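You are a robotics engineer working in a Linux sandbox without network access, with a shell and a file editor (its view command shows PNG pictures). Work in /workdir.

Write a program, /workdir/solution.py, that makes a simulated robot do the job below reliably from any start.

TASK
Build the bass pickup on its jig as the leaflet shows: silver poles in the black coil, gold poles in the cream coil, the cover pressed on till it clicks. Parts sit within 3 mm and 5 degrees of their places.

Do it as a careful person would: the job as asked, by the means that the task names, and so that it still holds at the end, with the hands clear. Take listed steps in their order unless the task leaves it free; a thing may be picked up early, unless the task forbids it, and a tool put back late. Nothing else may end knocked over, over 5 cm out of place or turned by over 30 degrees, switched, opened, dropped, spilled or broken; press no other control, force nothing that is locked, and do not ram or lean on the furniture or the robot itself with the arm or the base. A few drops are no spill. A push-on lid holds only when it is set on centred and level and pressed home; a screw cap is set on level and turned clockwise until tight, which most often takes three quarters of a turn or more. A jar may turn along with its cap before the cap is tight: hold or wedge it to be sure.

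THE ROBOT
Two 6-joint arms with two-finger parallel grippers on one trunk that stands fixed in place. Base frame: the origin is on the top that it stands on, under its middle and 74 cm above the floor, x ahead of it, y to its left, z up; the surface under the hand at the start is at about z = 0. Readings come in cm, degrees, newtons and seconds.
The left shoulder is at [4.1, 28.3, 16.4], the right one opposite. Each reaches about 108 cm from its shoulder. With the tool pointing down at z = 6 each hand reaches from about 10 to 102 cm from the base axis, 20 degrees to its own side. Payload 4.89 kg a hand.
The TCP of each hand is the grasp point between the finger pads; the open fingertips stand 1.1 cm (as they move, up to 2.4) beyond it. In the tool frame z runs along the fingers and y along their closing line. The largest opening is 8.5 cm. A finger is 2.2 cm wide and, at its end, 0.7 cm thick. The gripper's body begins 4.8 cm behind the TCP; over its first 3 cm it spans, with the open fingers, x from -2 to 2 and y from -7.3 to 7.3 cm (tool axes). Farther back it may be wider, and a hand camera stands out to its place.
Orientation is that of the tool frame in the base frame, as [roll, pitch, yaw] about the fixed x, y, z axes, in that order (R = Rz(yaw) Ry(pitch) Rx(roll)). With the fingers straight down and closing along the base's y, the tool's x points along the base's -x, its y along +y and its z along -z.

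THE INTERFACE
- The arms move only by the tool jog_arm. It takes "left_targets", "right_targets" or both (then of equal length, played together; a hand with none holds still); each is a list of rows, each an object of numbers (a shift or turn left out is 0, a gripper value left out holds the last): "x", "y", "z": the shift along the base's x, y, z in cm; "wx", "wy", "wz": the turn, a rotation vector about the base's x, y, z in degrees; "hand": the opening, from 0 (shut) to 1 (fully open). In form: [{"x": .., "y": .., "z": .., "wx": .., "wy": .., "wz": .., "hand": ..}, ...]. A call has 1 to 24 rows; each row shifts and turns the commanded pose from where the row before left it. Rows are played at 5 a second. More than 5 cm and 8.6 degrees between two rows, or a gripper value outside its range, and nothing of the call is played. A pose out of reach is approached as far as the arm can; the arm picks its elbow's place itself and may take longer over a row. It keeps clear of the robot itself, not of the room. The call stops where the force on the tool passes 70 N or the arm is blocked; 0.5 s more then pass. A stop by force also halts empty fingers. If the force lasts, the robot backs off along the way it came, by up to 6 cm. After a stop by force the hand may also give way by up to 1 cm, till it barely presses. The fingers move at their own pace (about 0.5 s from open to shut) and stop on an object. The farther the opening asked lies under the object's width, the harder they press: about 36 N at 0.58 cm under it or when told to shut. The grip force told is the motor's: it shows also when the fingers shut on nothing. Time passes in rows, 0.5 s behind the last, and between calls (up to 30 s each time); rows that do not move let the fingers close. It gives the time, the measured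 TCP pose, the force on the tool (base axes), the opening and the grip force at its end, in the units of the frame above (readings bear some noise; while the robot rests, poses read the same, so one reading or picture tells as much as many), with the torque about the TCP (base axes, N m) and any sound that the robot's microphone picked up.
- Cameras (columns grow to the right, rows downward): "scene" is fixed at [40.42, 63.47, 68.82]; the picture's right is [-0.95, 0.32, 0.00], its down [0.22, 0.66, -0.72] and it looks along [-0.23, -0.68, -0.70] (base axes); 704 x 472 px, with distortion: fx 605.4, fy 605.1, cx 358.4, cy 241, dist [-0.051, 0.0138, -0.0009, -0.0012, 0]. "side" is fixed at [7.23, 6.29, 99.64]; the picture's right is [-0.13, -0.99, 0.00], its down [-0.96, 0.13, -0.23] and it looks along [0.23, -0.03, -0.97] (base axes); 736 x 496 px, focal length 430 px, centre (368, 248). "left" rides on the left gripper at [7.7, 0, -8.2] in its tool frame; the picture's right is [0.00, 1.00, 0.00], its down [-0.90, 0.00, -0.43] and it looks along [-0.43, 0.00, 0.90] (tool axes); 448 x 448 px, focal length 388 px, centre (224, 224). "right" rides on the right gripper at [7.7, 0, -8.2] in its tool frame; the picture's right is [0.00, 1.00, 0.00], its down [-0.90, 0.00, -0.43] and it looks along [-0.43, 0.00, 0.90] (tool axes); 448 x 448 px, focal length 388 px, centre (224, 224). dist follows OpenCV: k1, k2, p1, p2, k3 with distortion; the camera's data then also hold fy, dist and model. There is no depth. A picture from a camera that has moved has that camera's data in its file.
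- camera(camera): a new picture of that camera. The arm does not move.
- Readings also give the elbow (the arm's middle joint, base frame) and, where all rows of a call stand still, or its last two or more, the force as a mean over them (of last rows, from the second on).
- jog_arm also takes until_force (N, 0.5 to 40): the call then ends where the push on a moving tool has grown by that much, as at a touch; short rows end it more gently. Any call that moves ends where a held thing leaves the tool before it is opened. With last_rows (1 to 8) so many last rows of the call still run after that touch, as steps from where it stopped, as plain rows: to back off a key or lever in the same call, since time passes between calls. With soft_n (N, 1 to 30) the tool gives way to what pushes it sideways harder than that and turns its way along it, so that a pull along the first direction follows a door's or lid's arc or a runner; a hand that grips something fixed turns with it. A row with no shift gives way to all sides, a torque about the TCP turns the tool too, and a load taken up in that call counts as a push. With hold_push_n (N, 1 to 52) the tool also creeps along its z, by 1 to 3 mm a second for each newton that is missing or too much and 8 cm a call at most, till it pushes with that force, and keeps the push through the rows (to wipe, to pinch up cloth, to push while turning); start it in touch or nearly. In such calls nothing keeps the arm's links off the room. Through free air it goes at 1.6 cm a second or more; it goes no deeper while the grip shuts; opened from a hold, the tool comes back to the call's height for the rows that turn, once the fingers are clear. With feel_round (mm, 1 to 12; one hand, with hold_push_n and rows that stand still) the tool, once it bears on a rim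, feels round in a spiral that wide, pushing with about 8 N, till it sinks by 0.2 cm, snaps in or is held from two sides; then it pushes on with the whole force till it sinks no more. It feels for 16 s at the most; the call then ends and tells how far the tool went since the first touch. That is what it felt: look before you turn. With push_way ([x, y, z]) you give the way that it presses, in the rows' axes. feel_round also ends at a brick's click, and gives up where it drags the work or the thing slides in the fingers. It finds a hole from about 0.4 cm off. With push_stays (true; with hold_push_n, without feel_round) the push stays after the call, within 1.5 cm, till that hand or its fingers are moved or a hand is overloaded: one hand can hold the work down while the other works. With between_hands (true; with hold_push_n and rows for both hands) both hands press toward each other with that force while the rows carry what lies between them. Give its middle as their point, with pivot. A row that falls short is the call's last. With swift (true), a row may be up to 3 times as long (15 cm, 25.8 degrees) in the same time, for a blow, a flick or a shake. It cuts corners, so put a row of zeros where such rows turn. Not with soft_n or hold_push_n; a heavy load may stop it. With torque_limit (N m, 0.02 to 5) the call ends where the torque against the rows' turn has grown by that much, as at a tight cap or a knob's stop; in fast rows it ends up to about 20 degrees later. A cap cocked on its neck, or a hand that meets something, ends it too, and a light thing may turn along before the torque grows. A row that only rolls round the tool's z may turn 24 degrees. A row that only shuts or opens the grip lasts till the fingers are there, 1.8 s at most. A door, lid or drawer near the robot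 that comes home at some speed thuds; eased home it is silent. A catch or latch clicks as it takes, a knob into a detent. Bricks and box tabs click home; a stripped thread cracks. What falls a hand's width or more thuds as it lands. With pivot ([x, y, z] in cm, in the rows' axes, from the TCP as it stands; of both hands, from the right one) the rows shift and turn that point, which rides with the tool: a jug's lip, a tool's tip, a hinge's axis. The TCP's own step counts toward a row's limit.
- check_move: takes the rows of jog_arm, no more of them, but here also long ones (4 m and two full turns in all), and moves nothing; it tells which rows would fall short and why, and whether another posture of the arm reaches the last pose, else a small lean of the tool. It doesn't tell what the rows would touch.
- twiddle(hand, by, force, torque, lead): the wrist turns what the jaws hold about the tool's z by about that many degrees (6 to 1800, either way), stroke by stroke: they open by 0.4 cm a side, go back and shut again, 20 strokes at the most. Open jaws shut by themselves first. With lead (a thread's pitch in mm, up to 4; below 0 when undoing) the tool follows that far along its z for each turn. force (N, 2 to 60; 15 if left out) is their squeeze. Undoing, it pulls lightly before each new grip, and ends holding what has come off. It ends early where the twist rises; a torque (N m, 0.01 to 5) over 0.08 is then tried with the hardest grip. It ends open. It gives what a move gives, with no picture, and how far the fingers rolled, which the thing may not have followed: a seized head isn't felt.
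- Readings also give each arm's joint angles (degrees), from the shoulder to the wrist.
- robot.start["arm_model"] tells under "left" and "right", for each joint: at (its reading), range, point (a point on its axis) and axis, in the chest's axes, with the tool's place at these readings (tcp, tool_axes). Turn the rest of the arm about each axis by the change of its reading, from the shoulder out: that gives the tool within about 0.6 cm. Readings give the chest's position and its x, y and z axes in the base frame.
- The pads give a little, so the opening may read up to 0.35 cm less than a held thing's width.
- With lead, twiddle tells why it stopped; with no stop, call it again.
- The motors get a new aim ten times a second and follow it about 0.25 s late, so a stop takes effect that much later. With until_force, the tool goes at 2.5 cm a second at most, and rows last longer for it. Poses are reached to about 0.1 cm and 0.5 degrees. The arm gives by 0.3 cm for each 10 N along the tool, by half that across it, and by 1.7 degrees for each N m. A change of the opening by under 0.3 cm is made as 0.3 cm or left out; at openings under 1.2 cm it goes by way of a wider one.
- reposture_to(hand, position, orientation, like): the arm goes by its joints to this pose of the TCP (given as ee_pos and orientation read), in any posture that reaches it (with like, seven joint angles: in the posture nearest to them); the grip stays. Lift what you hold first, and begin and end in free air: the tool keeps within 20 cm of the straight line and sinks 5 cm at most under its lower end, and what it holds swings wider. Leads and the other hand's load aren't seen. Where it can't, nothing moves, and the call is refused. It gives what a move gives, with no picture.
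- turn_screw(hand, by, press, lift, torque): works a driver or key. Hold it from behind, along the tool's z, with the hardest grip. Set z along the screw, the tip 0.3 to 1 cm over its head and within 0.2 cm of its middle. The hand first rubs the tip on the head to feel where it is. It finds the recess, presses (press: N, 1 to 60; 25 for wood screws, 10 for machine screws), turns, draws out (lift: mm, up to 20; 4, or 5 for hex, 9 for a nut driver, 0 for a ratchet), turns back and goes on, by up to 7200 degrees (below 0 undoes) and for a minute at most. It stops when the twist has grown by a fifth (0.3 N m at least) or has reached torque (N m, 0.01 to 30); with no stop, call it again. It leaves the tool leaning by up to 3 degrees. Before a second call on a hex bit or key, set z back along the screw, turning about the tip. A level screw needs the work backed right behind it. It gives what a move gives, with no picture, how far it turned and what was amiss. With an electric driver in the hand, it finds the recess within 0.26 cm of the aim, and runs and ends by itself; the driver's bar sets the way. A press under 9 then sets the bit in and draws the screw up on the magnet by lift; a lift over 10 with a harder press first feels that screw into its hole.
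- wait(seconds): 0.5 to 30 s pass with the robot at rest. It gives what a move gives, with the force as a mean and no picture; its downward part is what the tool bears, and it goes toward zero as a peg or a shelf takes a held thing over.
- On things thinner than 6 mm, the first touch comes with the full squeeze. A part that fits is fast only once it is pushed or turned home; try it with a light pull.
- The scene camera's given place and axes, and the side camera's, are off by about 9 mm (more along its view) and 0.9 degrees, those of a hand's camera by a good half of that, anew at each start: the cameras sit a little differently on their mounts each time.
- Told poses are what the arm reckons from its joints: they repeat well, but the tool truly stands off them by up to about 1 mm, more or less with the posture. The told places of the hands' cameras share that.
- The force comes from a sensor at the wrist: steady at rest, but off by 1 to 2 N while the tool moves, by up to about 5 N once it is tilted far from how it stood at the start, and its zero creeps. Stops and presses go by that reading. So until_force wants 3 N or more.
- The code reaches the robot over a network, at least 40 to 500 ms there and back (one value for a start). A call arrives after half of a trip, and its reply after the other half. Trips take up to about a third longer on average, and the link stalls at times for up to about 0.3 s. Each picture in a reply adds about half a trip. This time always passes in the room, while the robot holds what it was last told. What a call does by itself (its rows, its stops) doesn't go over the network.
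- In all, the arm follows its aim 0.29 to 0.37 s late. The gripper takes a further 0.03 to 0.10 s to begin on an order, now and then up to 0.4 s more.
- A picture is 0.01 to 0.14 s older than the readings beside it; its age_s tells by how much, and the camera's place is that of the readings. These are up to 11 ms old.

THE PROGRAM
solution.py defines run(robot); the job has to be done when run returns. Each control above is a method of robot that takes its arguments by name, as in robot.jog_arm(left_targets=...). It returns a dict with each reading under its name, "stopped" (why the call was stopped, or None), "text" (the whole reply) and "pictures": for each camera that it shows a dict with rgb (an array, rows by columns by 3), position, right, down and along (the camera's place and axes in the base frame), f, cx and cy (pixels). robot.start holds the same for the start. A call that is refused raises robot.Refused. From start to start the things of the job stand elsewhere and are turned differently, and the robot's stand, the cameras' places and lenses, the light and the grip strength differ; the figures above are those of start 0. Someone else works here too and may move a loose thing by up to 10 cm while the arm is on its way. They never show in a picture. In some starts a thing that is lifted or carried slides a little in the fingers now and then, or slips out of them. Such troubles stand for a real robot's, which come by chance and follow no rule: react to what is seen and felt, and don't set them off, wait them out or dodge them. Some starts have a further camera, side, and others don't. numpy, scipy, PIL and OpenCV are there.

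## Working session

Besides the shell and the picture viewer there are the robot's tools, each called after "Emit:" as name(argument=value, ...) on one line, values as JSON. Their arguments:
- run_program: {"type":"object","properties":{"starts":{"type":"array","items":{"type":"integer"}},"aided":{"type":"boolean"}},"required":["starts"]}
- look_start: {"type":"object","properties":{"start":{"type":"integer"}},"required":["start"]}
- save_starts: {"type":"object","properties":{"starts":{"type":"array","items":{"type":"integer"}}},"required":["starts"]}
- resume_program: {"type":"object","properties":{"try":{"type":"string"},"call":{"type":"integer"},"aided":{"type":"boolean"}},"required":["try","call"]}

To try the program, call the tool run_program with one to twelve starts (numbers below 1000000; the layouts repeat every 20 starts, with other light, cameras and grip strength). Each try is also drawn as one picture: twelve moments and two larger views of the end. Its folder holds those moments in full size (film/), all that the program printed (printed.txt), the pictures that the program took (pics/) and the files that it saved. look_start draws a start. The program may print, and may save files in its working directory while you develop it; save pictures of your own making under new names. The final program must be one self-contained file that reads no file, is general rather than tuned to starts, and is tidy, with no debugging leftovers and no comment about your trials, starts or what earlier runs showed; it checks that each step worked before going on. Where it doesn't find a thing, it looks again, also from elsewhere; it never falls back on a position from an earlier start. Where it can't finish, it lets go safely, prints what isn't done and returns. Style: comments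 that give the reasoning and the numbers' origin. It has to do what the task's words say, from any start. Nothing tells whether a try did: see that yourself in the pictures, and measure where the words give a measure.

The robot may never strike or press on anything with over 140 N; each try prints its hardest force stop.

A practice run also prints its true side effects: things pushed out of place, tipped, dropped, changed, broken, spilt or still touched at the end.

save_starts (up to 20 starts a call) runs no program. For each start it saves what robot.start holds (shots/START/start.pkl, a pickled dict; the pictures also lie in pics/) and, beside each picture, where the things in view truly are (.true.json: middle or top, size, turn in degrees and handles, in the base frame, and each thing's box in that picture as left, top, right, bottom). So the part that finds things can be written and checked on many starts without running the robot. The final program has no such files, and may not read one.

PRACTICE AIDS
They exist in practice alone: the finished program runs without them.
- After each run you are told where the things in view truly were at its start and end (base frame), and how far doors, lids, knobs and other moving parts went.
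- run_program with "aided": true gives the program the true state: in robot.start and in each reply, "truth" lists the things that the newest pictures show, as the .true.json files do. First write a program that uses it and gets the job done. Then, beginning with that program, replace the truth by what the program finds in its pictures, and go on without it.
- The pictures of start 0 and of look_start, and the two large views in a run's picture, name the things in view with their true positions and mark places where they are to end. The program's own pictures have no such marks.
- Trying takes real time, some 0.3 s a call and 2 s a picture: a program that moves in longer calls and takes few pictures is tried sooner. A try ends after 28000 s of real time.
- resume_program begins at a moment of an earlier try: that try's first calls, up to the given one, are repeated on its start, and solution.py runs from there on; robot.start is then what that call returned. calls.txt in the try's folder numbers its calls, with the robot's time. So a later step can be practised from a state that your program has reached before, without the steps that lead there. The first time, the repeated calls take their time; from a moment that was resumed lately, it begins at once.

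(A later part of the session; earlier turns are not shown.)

```bash
cd /workdir && sed -n 1,620p solution.py
```

```text
"""Builds the bass pickup on its jig: plate, magnet, two coils, eight poles, cover.

Everything is found with the two hand cameras. Each part has a small edge model that is fitted to
the pictures: on the bench before it is gripped, in the fingers just over its seat, and once more
after it is let go. Lengths are in cm, angles in degrees, poses are 4 x 4 matrices.
"""
import collections
import functools
import itertools

import cv2
import numpy as np
from scipy import fft, ndimage, stats
from scipy.spatial.transform import Rotation

UP = np.array([0.0, 0.0, 1.0])
SIGNS = (1, -1)


# ---------------------------------------------------------------- poses

def pose(x=0.0, y=0.0, z=0.0, yaw=0.0, pitch=0.0, roll=0.0):
    T = np.eye(4)
    T[:3, :3] = Rotation.from_euler("ZYX", [yaw, pitch, roll], degrees=True).as_matrix()
    T[:3, 3] = x, y, z
    return T


def nudge(step):
    """The pose made of a shift and a rotation vector (radians)."""
    T = np.eye(4)
    T[:3, :3] = Rotation.from_rotvec(step[3:]).as_matrix()
    T[:3, 3] = step[:3]
    return T


def step_of(T):
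    return np.r_[T[:3, 3], Rotation.from_matrix(T[:3, :3]).as_rotvec()]


def inv(T):
    return np.linalg.inv(T)


def carry(T, points):
    return np.asarray(points) @ T[:3, :3].T + T[:3, 3]


def shifted(T, shift):
    return pose(*shift) @ T


def raised(T, dz):
    return pose(z=dz) @ T


def yaw_of(T):
    return np.degrees(np.arctan2(T[1, 0], T[0, 0]))


def tilt_of(T):
    return np.degrees(np.arccos(np.clip(T[2, 2], -1, 1)))


def wrap(angle, period=360.0):
    return (angle + period / 2) % period - period / 2


def apart(A, B):
    """Distance of two poses in the plane of the bench."""
    return np.linalg.norm(A[:2, 3] - B[:2, 3])


# ---------------------------------------------------------------- the things' shapes
# An edge is sampled as rows of 12 numbers: a point, the edge's direction there, and the normals
# of the two faces that meet in it. It can be seen where one of these faces looks at the camera.

def line(a, b, face1, face2, spacing=0.25):
    a, b = np.array(a, float), np.array(b, float)
    length = np.linalg.norm(b - a)
    n = max(1, round(length / spacing))
    points = a + (np.arange(n)[:, None] + 0.5) / n * (b - a)
    return np.c_[points, np.tile(np.r_[(b - a) / length, face1, face2], (n, 1))]


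def arc(centre, radius, n, start=0, end=360, face=UP, wall=True):
    """A level arc at the rim of a top or bottom face; without a wall, the rim of a hole or a mark."""
    angle = np.radians(start + (end - start) * (np.arange(n) + 0.5) / n)
    out = np.c_[np.cos(angle), np.sin(angle), np.zeros(n)]
    faces = np.tile(face, (n, 1))
    return np.c_[centre + radius * out, np.cross(UP, out), faces, out if wall else faces]


def outline(half_x, half_y, z, corner, at=(0, 0), face=UP, spacing=0.25):
    """A level rectangle with round corners, at the rim of a top or bottom face."""
    x, y = at
    edges = []
    for s in SIGNS:
        a, b = half_x - corner, half_y - corner
        edges.append(line([x - a, y + s * half_y, z], [x + a, y + s * half_y, z], face, [0, s, 0], spacing))
        edges.append(line([x + s * half_x, y - b, z], [x + s * half_x, y + b, z], face, [s, 0, 0], spacing))
    if corner > 0.5:
        for k, (sx, sy) in enumerate([(1, 1), (-1, 1), (-1, -1), (1, -1)]):
            edges.append(arc([x + sx * a, y + sy * b, z], corner, 6, 90 * k, 90 * k + 90, face))
    return np.vstack(edges)


def box(half_x, half_y, z0, z1, at=(0, 0)):
    return np.array([[at[0] - half_x, at[1] - half_y, z0], [at[0] + half_x, at[1] + half_y, z1]])


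def drum(radius, height):
    return [box(radius * x, radius * y, 0, height) for x, y in [(1, 0.44), (0.9, 0.7), (0.7, 0.9), (0.44, 1)]]


def grid(xs, ys, z):
    return np.array([[x, y, z] for x in xs for y in ys], float)


def skin(boxes, spacing):
    """Points all over the boxes' faces."""
    points = []
    for solid in boxes:
        axes = [np.linspace(low, high, int((high - low) / spacing) + 2) for low, high in solid.T]
        cloud = np.array(list(itertools.product(*axes)))
        points.append(cloud[((cloud == solid[0]) | (cloud == solid[1])).any(1)])
    return np.vstack(points)


class Shape:
    """A thing's solid boxes, edges, round posts (x, y, z0, z1, radius) and colour spots.

    Its origin is the middle of its underside and x is its long way.
    """

    def __init__(self, boxes, edges=(), posts=(), spots=None):
        self.boxes, self.edges = boxes, np.vstack([np.zeros((0, 12)), *edges])
        self.posts, self.spots = posts, spots
        self.size = np.ptp(np.vstack(boxes), axis=0)

    def skin(self):
        return skin(self.boxes, 0.5)

    def edges_from(self, eye):
        """The edges that face the eye, with the posts' outlines, which depend on where the eye is."""
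        edges = [self.edges]
        for x, y, z0, z1, radius in self.posts:
            toward = np.array([eye[0] - x, eye[1] - y, 0.0])
            distance = np.linalg.norm(toward) + 1e-9
            toward /= distance
            k = min(radius / distance, 1.0)
            for s in SIGNS:
                p = [x, y, 0] + radius * (k * toward + s * np.sqrt(1 - k * k) * np.cross(UP, toward))
                edges.append(line(p + z0 * UP, p + z1 * UP, toward, toward, 0.15))
        edges = np.vstack(edges)
        sight = eye - edges[:, :3]
        sight /= np.linalg.norm(sight, axis=1, keepdims=True)
        return edges[np.maximum((sight * edges[:, 6:9]).sum(1), (sight * edges[:, 9:]).sum(1)) > 0.15]


# Edges were measured by fitting these models to close views from all round, heights of seats by touch.
HOLES_X = (-2.85, -0.95, 0.95, 2.85)  # pole holes along a coil
ROW_Y = 1.2                           # the coils' axes beside the plate's
JIG_TOP, JIG_PIN_TOP = 2.4, 3.35
PLATE_TOP, RAIL_TOP, PLATE_PIN_TOP = 0.15, 0.75, 1.45
RAIL_Y, RAIL_WIDTH = 2.08, 0.34       # the plate's two rails, which bear the coils
POLE_WIDTH = 0.95
REST_TOP = 1.0                        # of the block that the magnet comes on
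CORNERS = list(itertools.product(SIGNS, SIGNS))

JIG = Shape(
    [box(7.5, 3.8, 0, 0.9), box(6.4, 2.0, 0, 2.3)] + [box(0.2, 0.2, 0, JIG_PIN_TOP, (5.7 * s, 0)) for s in SIGNS],
    # The upper block's rim is rounded, and shows 1 mm under its top.
    [outline(7.5, 3.8, 0.88, 0.3), outline(7.5, 3.8, 0.03, 0.3, face=-UP), outline(6.39, 1.99, 2.3, 0.2)]
    + [arc([6.6 * s, 2.9 * t, 0.98], 0.34, 12, wall=False) for s, t in CORNERS],
    posts=[(5.7 * s, 0, JIG_TOP, JIG_PIN_TOP - 0.3, 0.21) for s in SIGNS],
    spots=grid((-4, -2, 0, 2, 4), (-1, 1), JIG_TOP))

PLATE = Shape(
    [box(5.05, 2.75, 0, PLATE_TOP), box(6.3, 0.75, 0, PLATE_TOP)]
    + [box(3.6, RAIL_WIDTH / 2, 0, RAIL_TOP, (0, RAIL_Y * s)) for s in SIGNS]
    + [box(0.16, 0.16, 0, PLATE_PIN_TOP, (4.0 * s, ROW_Y * t)) for s, t in CORNERS],
    [line([-4.75, 2.75 * s, PLATE_TOP], [4.75, 2.75 * s, PLATE_TOP], UP, -UP) for s in SIGNS]
    + [line([5.05 * s, 0.95 * t, PLATE_TOP], [5.05 * s, 2.45 * t, PLATE_TOP], UP, -UP, 0.2) for s, t in CORNERS]
    + [line([5.2 * s, 0.78 * t, PLATE_TOP], [6.05 * s, 0.64 * t, PLATE_TOP], UP, -UP, 0.2) for s, t in CORNERS]
    + [line([6.3 * s, -0.35, PLATE_TOP], [6.3 * s, 0.35, PLATE_TOP], UP, -UP, 0.15) for s in SIGNS]
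    + [arc([5.7 * s, 0, PLATE_TOP], 0.23, 12, wall=False) for s in SIGNS]
    + [outline(3.6, RAIL_WIDTH / 2, RAIL_TOP - 0.01, 0.05, (0, RAIL_Y * s), spacing=0.35) for s in SIGNS],
    posts=[(4.0 * s, ROW_Y * t, 0.3, PLATE_PIN_TOP - 0.2, 0.17) for s, t in CORNERS],
    spots=grid((-4.6, -2.7, -1, 0, 1, 2.7, 4.6), (-0.3, 0.3), PLATE_TOP))

MAGNET = Shape(
    [box(3.2, 0.6, 0, 0.6)],
    [outline(3.18, 0.58, 0.58, 0.1, spacing=0.15), outline(3.18, 0.58, 0.02, 0.1, face=-UP)],
    spots=grid(np.linspace(-2.7, 2.7, 9), (-0.2, 0.2), 0.35))  # inside it: they show its colour however it lies

COIL = Shape(
    [box(3.9, 1.13, 0, 1.3), box(4.35, 0.8, 0, 1.3), box(4.58, 0.3, 0, 1.3)],
    [outline(4.6, 1.15, 1.3, 0.92), outline(4.6, 1.15, 0, 0.92, face=-UP, spacing=0.5)]
    + [arc([x, 0, 1.3], 0.48, 16, wall=False) for x in HOLES_X]
    + [arc([4.0 * s, 0, 1.3], 0.19, 8, wall=False) for s in SIGNS],
    spots=grid((-3.6, -1.9, 0, 1.9, 3.6), (-0.65, 0.65), 1.3))

POLE = Shape(
    [box(0.42, 0.42, 0, 2.2)],
    [arc([0, 0, 2.17], 0.45, 24), arc([0, 0, 0.04], 0.46, 20, face=-UP)],
    posts=[(0, 0, 0.15, 2.05, 0.47)],
    spots=grid((-0.18, 0, 0.18), (-0.18, 0, 0.18), 2.2))

# From close by, the two rims of a pole's chamfer show apart.
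POLE_FACE = Shape(POLE.boxes, [arc([0, 0, 2.2], 0.395, 24), arc([0, 0, 0], 0.43, 20, face=-UP)])
POLE_OUTLINE = Shape(POLE.boxes, [arc([0, 0, 2.12], 0.47, 24), arc([0, 0, 0], 0.43, 20, face=-UP)])

COVER = Shape(
    [box(4.92, 2.69, 0, 2.15)],
    [outline(4.9, 2.67, 2.13, 0.36), outline(4.92, 2.69, 0, 0.36, face=-UP, spacing=0.5)]
    + [arc([x, ROW_Y * s, 2.15], 0.525, 12, wall=False) for x in HOLES_X for s in SIGNS],
    spots=grid((-4, -1.9, 0, 1.9, 4), (-2.1, 0, 2.1), 2.15))

# Things that only have to be kept clear of: the poles' rack and the wooden rests.
RACK = Shape(
    [box(6.7, 3.6, 0, 1.3)],
    [outline(6.7, 3.6, 1.28, 0.2)]
    + [arc([x, 2.1 * s, 1.3], 0.51, 12, wall=False) for x in (-5.1, -1.7, 1.7, 5.1) for s in SIGNS])

PLATE_REST = Shape(
    [box(0.3, 1.8, 0, 1.4, (3.0 * s, 0)) for s in SIGNS] + [box(3.0, 0.8, 0, 0.3)],
    [outline(0.3, 1.8, 1.35, 0.05, (3.0 * s, 0), spacing=0.2) for s in SIGNS])

MAGNET_REST = Shape([box(2.5, 1.3, 0, REST_TOP)])

# The camera mast at the robot's origin: its round foot, a block, the bracket over that, and the column.
MAST = Shape(
    drum(5.0, 4.2) + [box(3.5, 3.5, 0, 8.4), box(9.3, 2.7, 8.4, 10.7, (-2, 0)), box(9.0, 2.5, 10, 60, (-7, 0))])
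ARM_BASE = Shape(drum(7.5, 22))


def tip_reach(gap):
    """How far the fingertips stand beyond the TCP: they swing on 5.7 cm links.

    Fitted to touches on the bench; gives the stated 1.1 cm when open and 2.4 cm when shut.
    """
    return np.sqrt(5.71 ** 2 - (gap / 2 - 0.55) ** 2) - 3.25


def finger_boxes(gap):
    """Pads, finger backs and links in the tool frame, as the hand camera shows them."""
    g, tip = gap / 2, tip_reach(gap)
    sections = [(1.15, 0.0, 0.8, 0.0, 4.0), (1.15, 0.0, 1.5, 1.0, 4.0), (2.0, -0.3, 3.3, 3.3, 9.0)]
    return [box(half_x, (outer - inner) / 2, tip - back, tip - front, (0, s * (g + (outer + inner) / 2)))
            for half_x, inner, outer, front, back in sections for s in SIGNS]


def corners_of(solid):
    return np.array(list(itertools.product(*solid.T)))


def hidden(points, eye, solids):
    """Which points a box hides from the eye. `solids` lists (pose, boxes)."""
    result = np.zeros(len(points), bool)
    for T, boxes in solids:
        back = inv(T)
        start = carry(back, points)
        ray = carry(back, eye) - start + 1e-9
        for low, high in boxes:
            # Shrunk a little, so that a box doesn't hide its own edges.
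            t0, t1 = (low + 0.06 - start) / ray, (high - 0.06 - start) / ray
            enter, leave = np.minimum(t0, t1).max(1), np.maximum(t0, t1).min(1)
            result |= (enter < leave) & (leave > 0) & (enter < 1)
    return result


def distance_to(points, solids):
    """The least distance from any of the points to any box; below 0 inside one."""
    least = np.inf
    for T, boxes in solids:
        local = carry(inv(T), points)
        for low, high in boxes:
            out = np.maximum(low - local, local - high)
            least = min(least, (np.linalg.norm(np.maximum(out, 0), axis=1) + np.minimum(out.max(1), 0)).min())
    return least


# ---------------------------------------------------------------- pictures and model fitting

class Lens:
    """One hand camera: its told place on the tool, how far it truly sits off that, and its colour cast."""

    def __init__(self, picture, tool):
        told = np.eye(4)
        told[:3, :3] = Rotation.from_matrix(np.c_[picture["right"], picture["down"], picture["along"]]).as_matrix()
        told[:3, 3] = picture["position"]
        self.told, self.error = inv(tool) @ told, np.eye(4)
        self.balance = np.ones(3)


class View:
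    """One hand camera picture, with the tool's pose and the fingers' opening at that moment."""

    def __init__(self, picture, lens, tool, gap):
        self.lens, self.tool, self.gap = lens, tool, gap
        self.focal = picture["f"]
        self.centre = np.array([picture["cx"], picture["cy"]]) - 0.5  # pixel middles are whole numbers
        self.image = cv2.GaussianBlur(np.asarray(picture["rgb"], np.float32), (0, 0), 0.7)
        self.size = np.array(self.image.shape[1::-1])
        # Most of a picture is plain, so its median step over 1 px is the grain; an edge must top it.
        grain = np.median(np.linalg.norm(np.diff(self.image, axis=1), axis=2))
        self.faint = max(2.5, 2.0 * grain)

    @property
    def camera(self):
        # Reckoned from the tool, so that picture and fingers share the arm's error of about 1 mm.
        return self.tool @ self.lens.told @ self.lens.error

    @property
    def fingers(self):
        return self.tool, finger_boxes(self.gap)

    def project(self, points):
        local = carry(inv(self.camera), points)
        return local[..., :2] / np.maximum(local[..., 2:], 1.0) * self.focal + self.centre

    def inside(self, pixels, margin=3):
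        return ((pixels > margin) & (pixels < self.size - 1 - margin)).all(-1)

    def sample(self, pixels, image=None):
        pixels = pixels.astype(np.float32)
        return cv2.remap(self.image if image is None else image, pixels[..., 0], pixels[..., 1],
                         cv2.INTER_CUBIC, borderMode=cv2.BORDER_REPLICATE)

    def shows(self, points, solids=()):
        return self.inside(self.project(points)) & ~hidden(points, self.camera[:3, 3], [self.fingers, *solids])

    def clear_of_fingers(self):
        mask = np.ones(self.image.shape[:2], np.float32)
        for solid in finger_boxes(self.gap):
            pixels = self.project(carry(self.tool, corners_of(solid)))
            cv2.fillConvexPoly(mask, cv2.convexHull(pixels.round().astype(np.int32)), 0)
        return cv2.erode(mask, np.ones((9, 9)))


def find_edges(view, shape, T, solids, reach):
    """Looks for the picture's edge within `reach` pixels across each visible edge of the model.

    Returns the model points, their normals in the picture, how far off the edge lies along the
    normal, and whether there was one.
    """
    edges = shape.edges_from(carry(inv(T), view.camera[:3, 3]))
    edges = edges[view.shows(carry(T, edges[:, :3]), [(T, shape.boxes), *solids])]
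    if not len(edges):
        return edges[:, :3], np.zeros((0, 2)), np.zeros(0), np.zeros(0, bool)
    pixels = view.project(carry(T, edges[:, :3]))
    along = view.project(carry(T, edges[:, :3] + 0.01 * edges[:, 3:6])) - pixels
    along /= np.linalg.norm(along, axis=1, keepdims=True) + 1e-12
    normal = along[:, ::-1] * [-1, 1]

    offsets = np.arange(-reach - 1, reach + 1.25, 0.5)
    across = pixels[:, None] + offsets[:, None] * normal[:, None]
    profile = sum(view.sample(across + k * along[:, None]) for k in (-1, 0, 1)) / 3
    strength = np.linalg.norm(profile[:, 2:] - profile[:, :-2], axis=2)
    before, middle, after = strength[:, :-2], strength[:, 1:-1], strength[:, 2:]
    offsets = offsets[2:-2]
    # An edge stands out from the slope of mere shading. Its worth is capped, so that a strong
    # foreign edge doesn't outvote a clear one in the right place.
    peak = (middle >= before) & (middle > after) & (middle > strength.min(1, keepdims=True) + view.faint)
    worth = peak * np.minimum(middle / (4 * view.faint), 1)
    rows = np.arange(len(edges))

    expected, spread = np.zeros(len(edges)), 0.6 * reach
    if reach > 3:
        # Far from home, all points first vote for one common shift in the picture.
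        votes = ndimage.gaussian_filter1d(worth, 1.5 + reach / 8, axis=1)
        steps = np.arange(-reach, reach + 0.5, 1.0)
        shifts = grid(steps, steps, 0)[:, :2]
        shifts = shifts[np.linalg.norm(shifts, axis=1) <= reach]
        columns = np.round((shifts @ normal.T + reach) * 2).astype(int)
        expected, spread = normal @ shifts[votes[rows, columns].sum(1).argmax()], 1.5 + reach / 4
    worth = worth * np.exp(-0.5 * ((offsets - expected[:, None]) / spread) ** 2)
    best = worth.argmax(1)
    a, b, c = before[rows, best], middle[rows, best], after[rows, best]
    off = offsets[best] + 0.25 * (a - c) / np.minimum(a - 2 * b + c, -1e-6)
    return edges[:, :3], normal, off, worth[rows, best] > 0.02


# Leeway of a fit about its first guess (cm along, then radians about the thing's x, y, z).
FLAT = np.array([2.0, 2.0, 0.002, 1e-4, 1e-4, 0.2])    # lying flat at a known height
LEVEL = np.array([2.0, 2.0, 1.0, 1e-4, 1e-4, 0.2])     # level, at any height
FREE = np.array([2.0, 2.0, 2.0, 0.5, 0.5, 0.3])
JIG_LEEWAY = np.array([2.0, 2.0, 0.05, 0.003, 0.003, 0.2])  # on the bench, as well as the arm knows that
MOUNT_LEEWAY = np.array([1.0, 1.0, 1.0, 0.02, 0.02, 0.02])  # twice the stated 5 mm and 0.5 degrees


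def fit(shape, guess, views, leeway, solids=(), reach=10, lens=None):
    """Moves the model until its edges lie on the pictures'; with `lens`, finds its mount as well.

    Returns the pose and the share of the visible edges that are then found within a pixel.
    """
    T = guess
    stiffness = 1 / np.r_[leeway, MOUNT_LEEWAY if lens else []] ** 2
    for span in [r for r in (24, 16, 10, 6, 4) if r <= reach] + [3, 2, 2]:
        slopes, misses = [], []
        for view in views:
            points, normal, off, found = find_edges(view, shape, T, solids, span)
            points, normal = points[found], normal[found]
            relative = inv(view.camera) @ T
            local = carry(relative, points)
            # How far the edge moves along its normal (px) for each cm that the point moves.
            slope = np.c_[normal, -(normal * local[:, :2]).sum(1) / local[:, 2]] * view.focal / local[:, 2:]
            own = slope @ relative[:3, :3]
            slopes.append(np.c_[own, np.cross(points, own), -slope, -np.cross(local, slope)])
            misses.append(off[found])
        slopes, misses = np.vstack(slopes)[:, :len(stiffness)], np.concatenate(misses)
        if len(misses) < 8:
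            return guess, 0.0
        strayed = np.r_[step_of(inv(guess) @ T), step_of(lens.error) if lens else []]
        step = np.zeros(len(stiffness))
        for scale in (2 * span, span, span / 2, span / 4, span / 4, span / 4):
            # Cauchy weights shed wrong edges. Neighbours share their error, hence the low 0.3.
            weight = 0.3 / (1 + ((misses - slopes @ step) / scale) ** 2)
            step = np.linalg.solve(slopes.T @ (slopes * weight[:, None]) + np.diag(stiffness),
                                   slopes.T @ (weight * misses) - stiffness * strayed)
        T = T @ nudge(step[:6])
        if lens:
            lens.error = lens.error @ nudge(step[6:])
    return T, agreement(shape, T, views, solids)


def fit_close(shape, guess, views, leeway, solids=(), reach=10):
    """Like fit, for pictures from close by, where the light decides which of a pole's edges show."""
    models = (POLE_FACE, POLE_OUTLINE) if shape is POLE else (shape,)
    return max((fit(model, guess, views, leeway, solids, reach) for model in models), key=lambda result: result[1])


def agreement(shape, T, views, solids=()):
    """The share of the visible edges that are found within a pixel.

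    The tool's told pose errs with the arm's posture, so pictures taken from different places
    differ by up to 3 pixels: among several, each may be shifted as a whole.
    """
    hits = []
    for view in views:
        _, normal, off, found = find_edges(view, shape, T, solids, 2 if len(views) == 1 else 4)
        shift = np.zeros(2)
        for scale in (4, 1, 0.5) if len(views) > 1 else ():
            weighted = normal.T * found / (1 + ((off - normal @ shift) / scale) ** 2)
            shift = np.linalg.solve(weighted @ normal + 0.5 * np.eye(2), weighted @ off)
        hits.append(found & (abs(off - normal @ shift) < 1.0))
    hits = np.concatenate(hits)
    # A few stray points at a picture's border prove nothing.
    return hits.sum() / max(len(hits), 0.3 * len(shape.edges))


def agreement_close(shape, T, view, solids=()):
    """Like agreement, from close by: there the 2 mm that arm and mount may err by together are several pixels."""
    return fit_close(shape, T, [view], FREE / 20, solids, reach=3)[1]


def colour_at(points, views, solids=()):
    """The median colour of those of the points that the views show, with the cast taken out."""
    colours = [view.sample(view.project(points)[None])[0][view.shows(points, solids)] * view.lens.balance
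               for view in views]
    colours = np.vstack(colours)
    return np.median(colours, axis=0) if len(colours) else np.full(3, np.nan)


# ---------------------------------------------------------------- searching the bench

CELL = 0.1  # cm per pixel of a map; about what a survey picture resolves


def around(T, reach):
    """The area (x from, x to, y from, y to) within this reach of a pose."""
    return T[0, 3] - reach, T[0, 3] + reach, T[1, 3] - reach, T[1, 3] + reach


def bench_map(views, height, area):
    """The views, redrawn as seen from straight above on the plane at this height.

    Returns each cell's place, edge (a complex number: clearness, and twice the direction) and
    colour. Where views overlap, the steepest and nearest counts most.
    """
    x0, x1, y0, y1 = area
    xs, ys = np.meshgrid(np.arange(x0, x1, CELL), np.arange(y0, y1, CELL), indexing="ij")
    cells = np.dstack([xs, ys, np.full(xs.shape, height)])
    edges, colours, total = np.zeros(xs.shape, complex), np.zeros(cells.shape), np.full(xs.shape, 1e-9)
    for view in views:
        pixels = view.project(cells)
        sight = view.camera[:3, 3] - cells
        distance = np.linalg.norm(sight, axis=2)
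        weight = view.inside(pixels) * (view.sample(pixels, view.clear_of_fingers()) > 0.9)
        weight = weight * (sight[..., 2] / distance) ** 6 * (30 / distance) ** 2
        image = view.sample(pixels)
        slope = cv2.Sobel(image, cv2.CV_32F, 0, 1) / 8 + 1j * cv2.Sobel(image, cv2.CV_32F, 1, 0) / 8
        doubled = (slope ** 2).sum(2)
        edges += weight * doubled / (abs(doubled) + (1.5 * view.faint) ** 2)
        colours += weight[..., None] * image * view.lens.balance
        total += weight
    return cells, edges / total, np.maximum(colours / total[..., None], 0.01)


def peaks(scores, width, enough):
    """The cells that score enough, and more than any other in a square of this width; best first."""
    cells = np.argwhere((scores == ndimage.maximum_filter(scores, int(width / CELL))) & (scores > enough))
    return sorted(map(tuple, cells), key=lambda at: -scores[at])


def proposals(shape, views, area, lie):
    """Poses in the area for the shape lying like this, best first: its upper edges are matched at every turn."""
    rim = shape.edges_from(carry(inv(lie), 100 * UP))
    rim = np.c_[carry(lie, rim[:, :3]), rim[:, 3:6] @ lie[:3, :3].T]
    level = np.sort(rim[:, 2])[len(rim) // 2]
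    rim = rim[abs(rim[:, 2] - level) < 0.5]
    cells, edges, _ = bench_map(views, level, area)
    length = np.linalg.norm(rim[:, :2], axis=1).max()
    size = [fft.next_fast_len(n + int((length + 1) / CELL)) for n in edges.shape]
    blur = 0.6 + length / 8  # covers the 2 degrees by which the nearest turn can be off
    spectrum = fft.fft2(ndimage.gaussian_filter(edges, blur).astype(np.complex64), size)
    best, best_yaw = np.full(edges.shape, -np.inf), np.zeros(edges.shape)
    for yaw in [0] if length < 0.5 else range(0, 180, 4):
        along = carry(pose(yaw=yaw), rim[:, 3:6])
        at = np.round(carry(pose(yaw=yaw), rim[:, :3])[:, :2] / CELL).astype(int)
        kernel = np.zeros(size, np.complex64)
        np.add.at(kernel, tuple(at.T), -(along[:, 0] + 1j * along[:, 1]) ** 2 * blur / len(rim))
        score = fft.ifft2(spectrum * fft.fft2(kernel).conj()).real[:edges.shape[0], :edges.shape[1]]
        best_yaw[score > best] = yaw
        best = np.maximum(best, score)
    # True places score 0.35 and more, plain bench under 0.1.
    return [pose(*cells[at][:2], 0, best_yaw[at]) @ lie for at in peaks(best, 1.0, 0.15)]


def largest_patch(mask, least_area):
    labels, _ = ndimage.label(ndimage.binary_opening(mask, iterations=2))
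    areas = np.bincount(labels.ravel(), minlength=2)[1:] * CELL ** 2
    return labels == areas.argmax() + 1 if areas.max() > least_area else None


def saturation(colour):
    return 1 - colour.min(-1) / colour.max(-1)


class Thing:
    def __init__(self, name, shape, T, quality=1.0):
        self.name, self.shape, self.pose, self.quality = name, shape, T, quality
        self.seen_close, self.tries = False, 0
        self.views = []  # of a thing that lies askew, the pictures that together give its pose

    @property
    def solid(self):
        return self.pose, self.shape.boxes

    @property
    def outside(self):
        return carry(self.pose, self.shape.skin)

    @property
    def middle(self):
        return self.pose @ pose(z=self.shape.size[2] / 2)

    @property
    def lying(self):
        return tilt_of(self.pose) > 35

    def covers(self, T, margin):
        """Whether the pose lies on this thing, as seen from above."""
        point = carry(inv(self.pose), T[:3, 3])[:2]
        return any(((low[:2] - margin < point) & (point < high[:2] + margin)).all()
                   for low, high in self.shape.boxes if low[2] < 1)


def find_jig(view, area):
    """The jig's pose as this one picture shows it, or None."""
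    fits = [fit(JIG, T, [view], FREE, reach=24) for T in proposals(JIG, [view], area, pose())[:3]]
    T, quality = max(fits, key=lambda result: result[1], default=(None, 0))
    return pose(*T[:3, 3], yaw_of(T)) if quality > 0.65 else None


def find_mount(lens, views, jig):
    """Finds how the camera sits from its views all round the jig. Returns the jig's pose and the agreement.

    A camera that sits off its told place shows the jig off by as much, in a direction that turns with the hand.
    That gives a first guess of the jig's place and the camera's shift, which the edges then refine.
    """
    lens.error = np.eye(4)
    seen = [(view.camera[:3, :3], T) for view in views if (T := find_jig(view, around(jig, 12))) is not None]
    if len(seen) > 2:
        slopes = np.vstack([np.c_[np.eye(3, 2), -axes] for axes, _ in seen])
        x, y, *shift = np.linalg.lstsq(slopes, np.concatenate([T[:3, 3] for _, T in seen]), rcond=None)[0]
        jig, lens.error = pose(x, y, 0, yaw_of(seen[0][1])), pose(*shift)
    for reach in 24, 16:
        jig, quality = fit(JIG, jig, views, JIG_LEEWAY, reach=reach, lens=lens)
    return jig, quality


def find_leaflet(views, area):
    """The leaflet's board, by the foot of its white paper. Its drawings look like the parts."""
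    cells, _, colours = bench_map(views, 0.0, area)
    # Most bright cells are the bench's pale wood, and paper is bluer than that by 0.3.
    bright, warmth = colours.min(2) > 0.6, np.log(colours[..., 0] / colours[..., 2])
    paper = largest_patch(bright & (warmth < np.median(warmth[bright]) - 0.18) & (cells[..., 0] > 35), 30)
    if paper is None:
        return None
    columns = np.flatnonzero(paper.any(0))[::3]
    foot = cells[paper.argmax(0)[columns], columns]
    slope, offset = stats.siegelslopes(foot[:, 0], foot[:, 1])
    middle, half = (foot[0, 1] + foot[-1, 1]) / 2, (foot[-1, 1] - foot[0, 1]) / 2 + 5
    # The board is 27 cm high and leans back by 0.7 cm for each cm up: a flight of steps.
    steps = [box(12 - 0.35 * z, half, z, z + 3, (11.5 + 0.35 * z, 0)) for z in range(0, 27, 3)]
    return Thing("leaflet", Shape(steps), pose(offset + slope * middle, middle, 0, -np.degrees(np.arctan(slope))))


def name_by_colour(shape, T, views, solids=()):
    """What an upright thing of this shape is, or None where its colour shows it to be something else.

    Colours count in units of the jig's green.
    """
    if shape in (RACK, PLATE_REST):
        return "rack" if shape is RACK else "plate rest"
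    if shape is POLE:
        # Seen from straight above, a top glares white; so the yellowest view decides.
```

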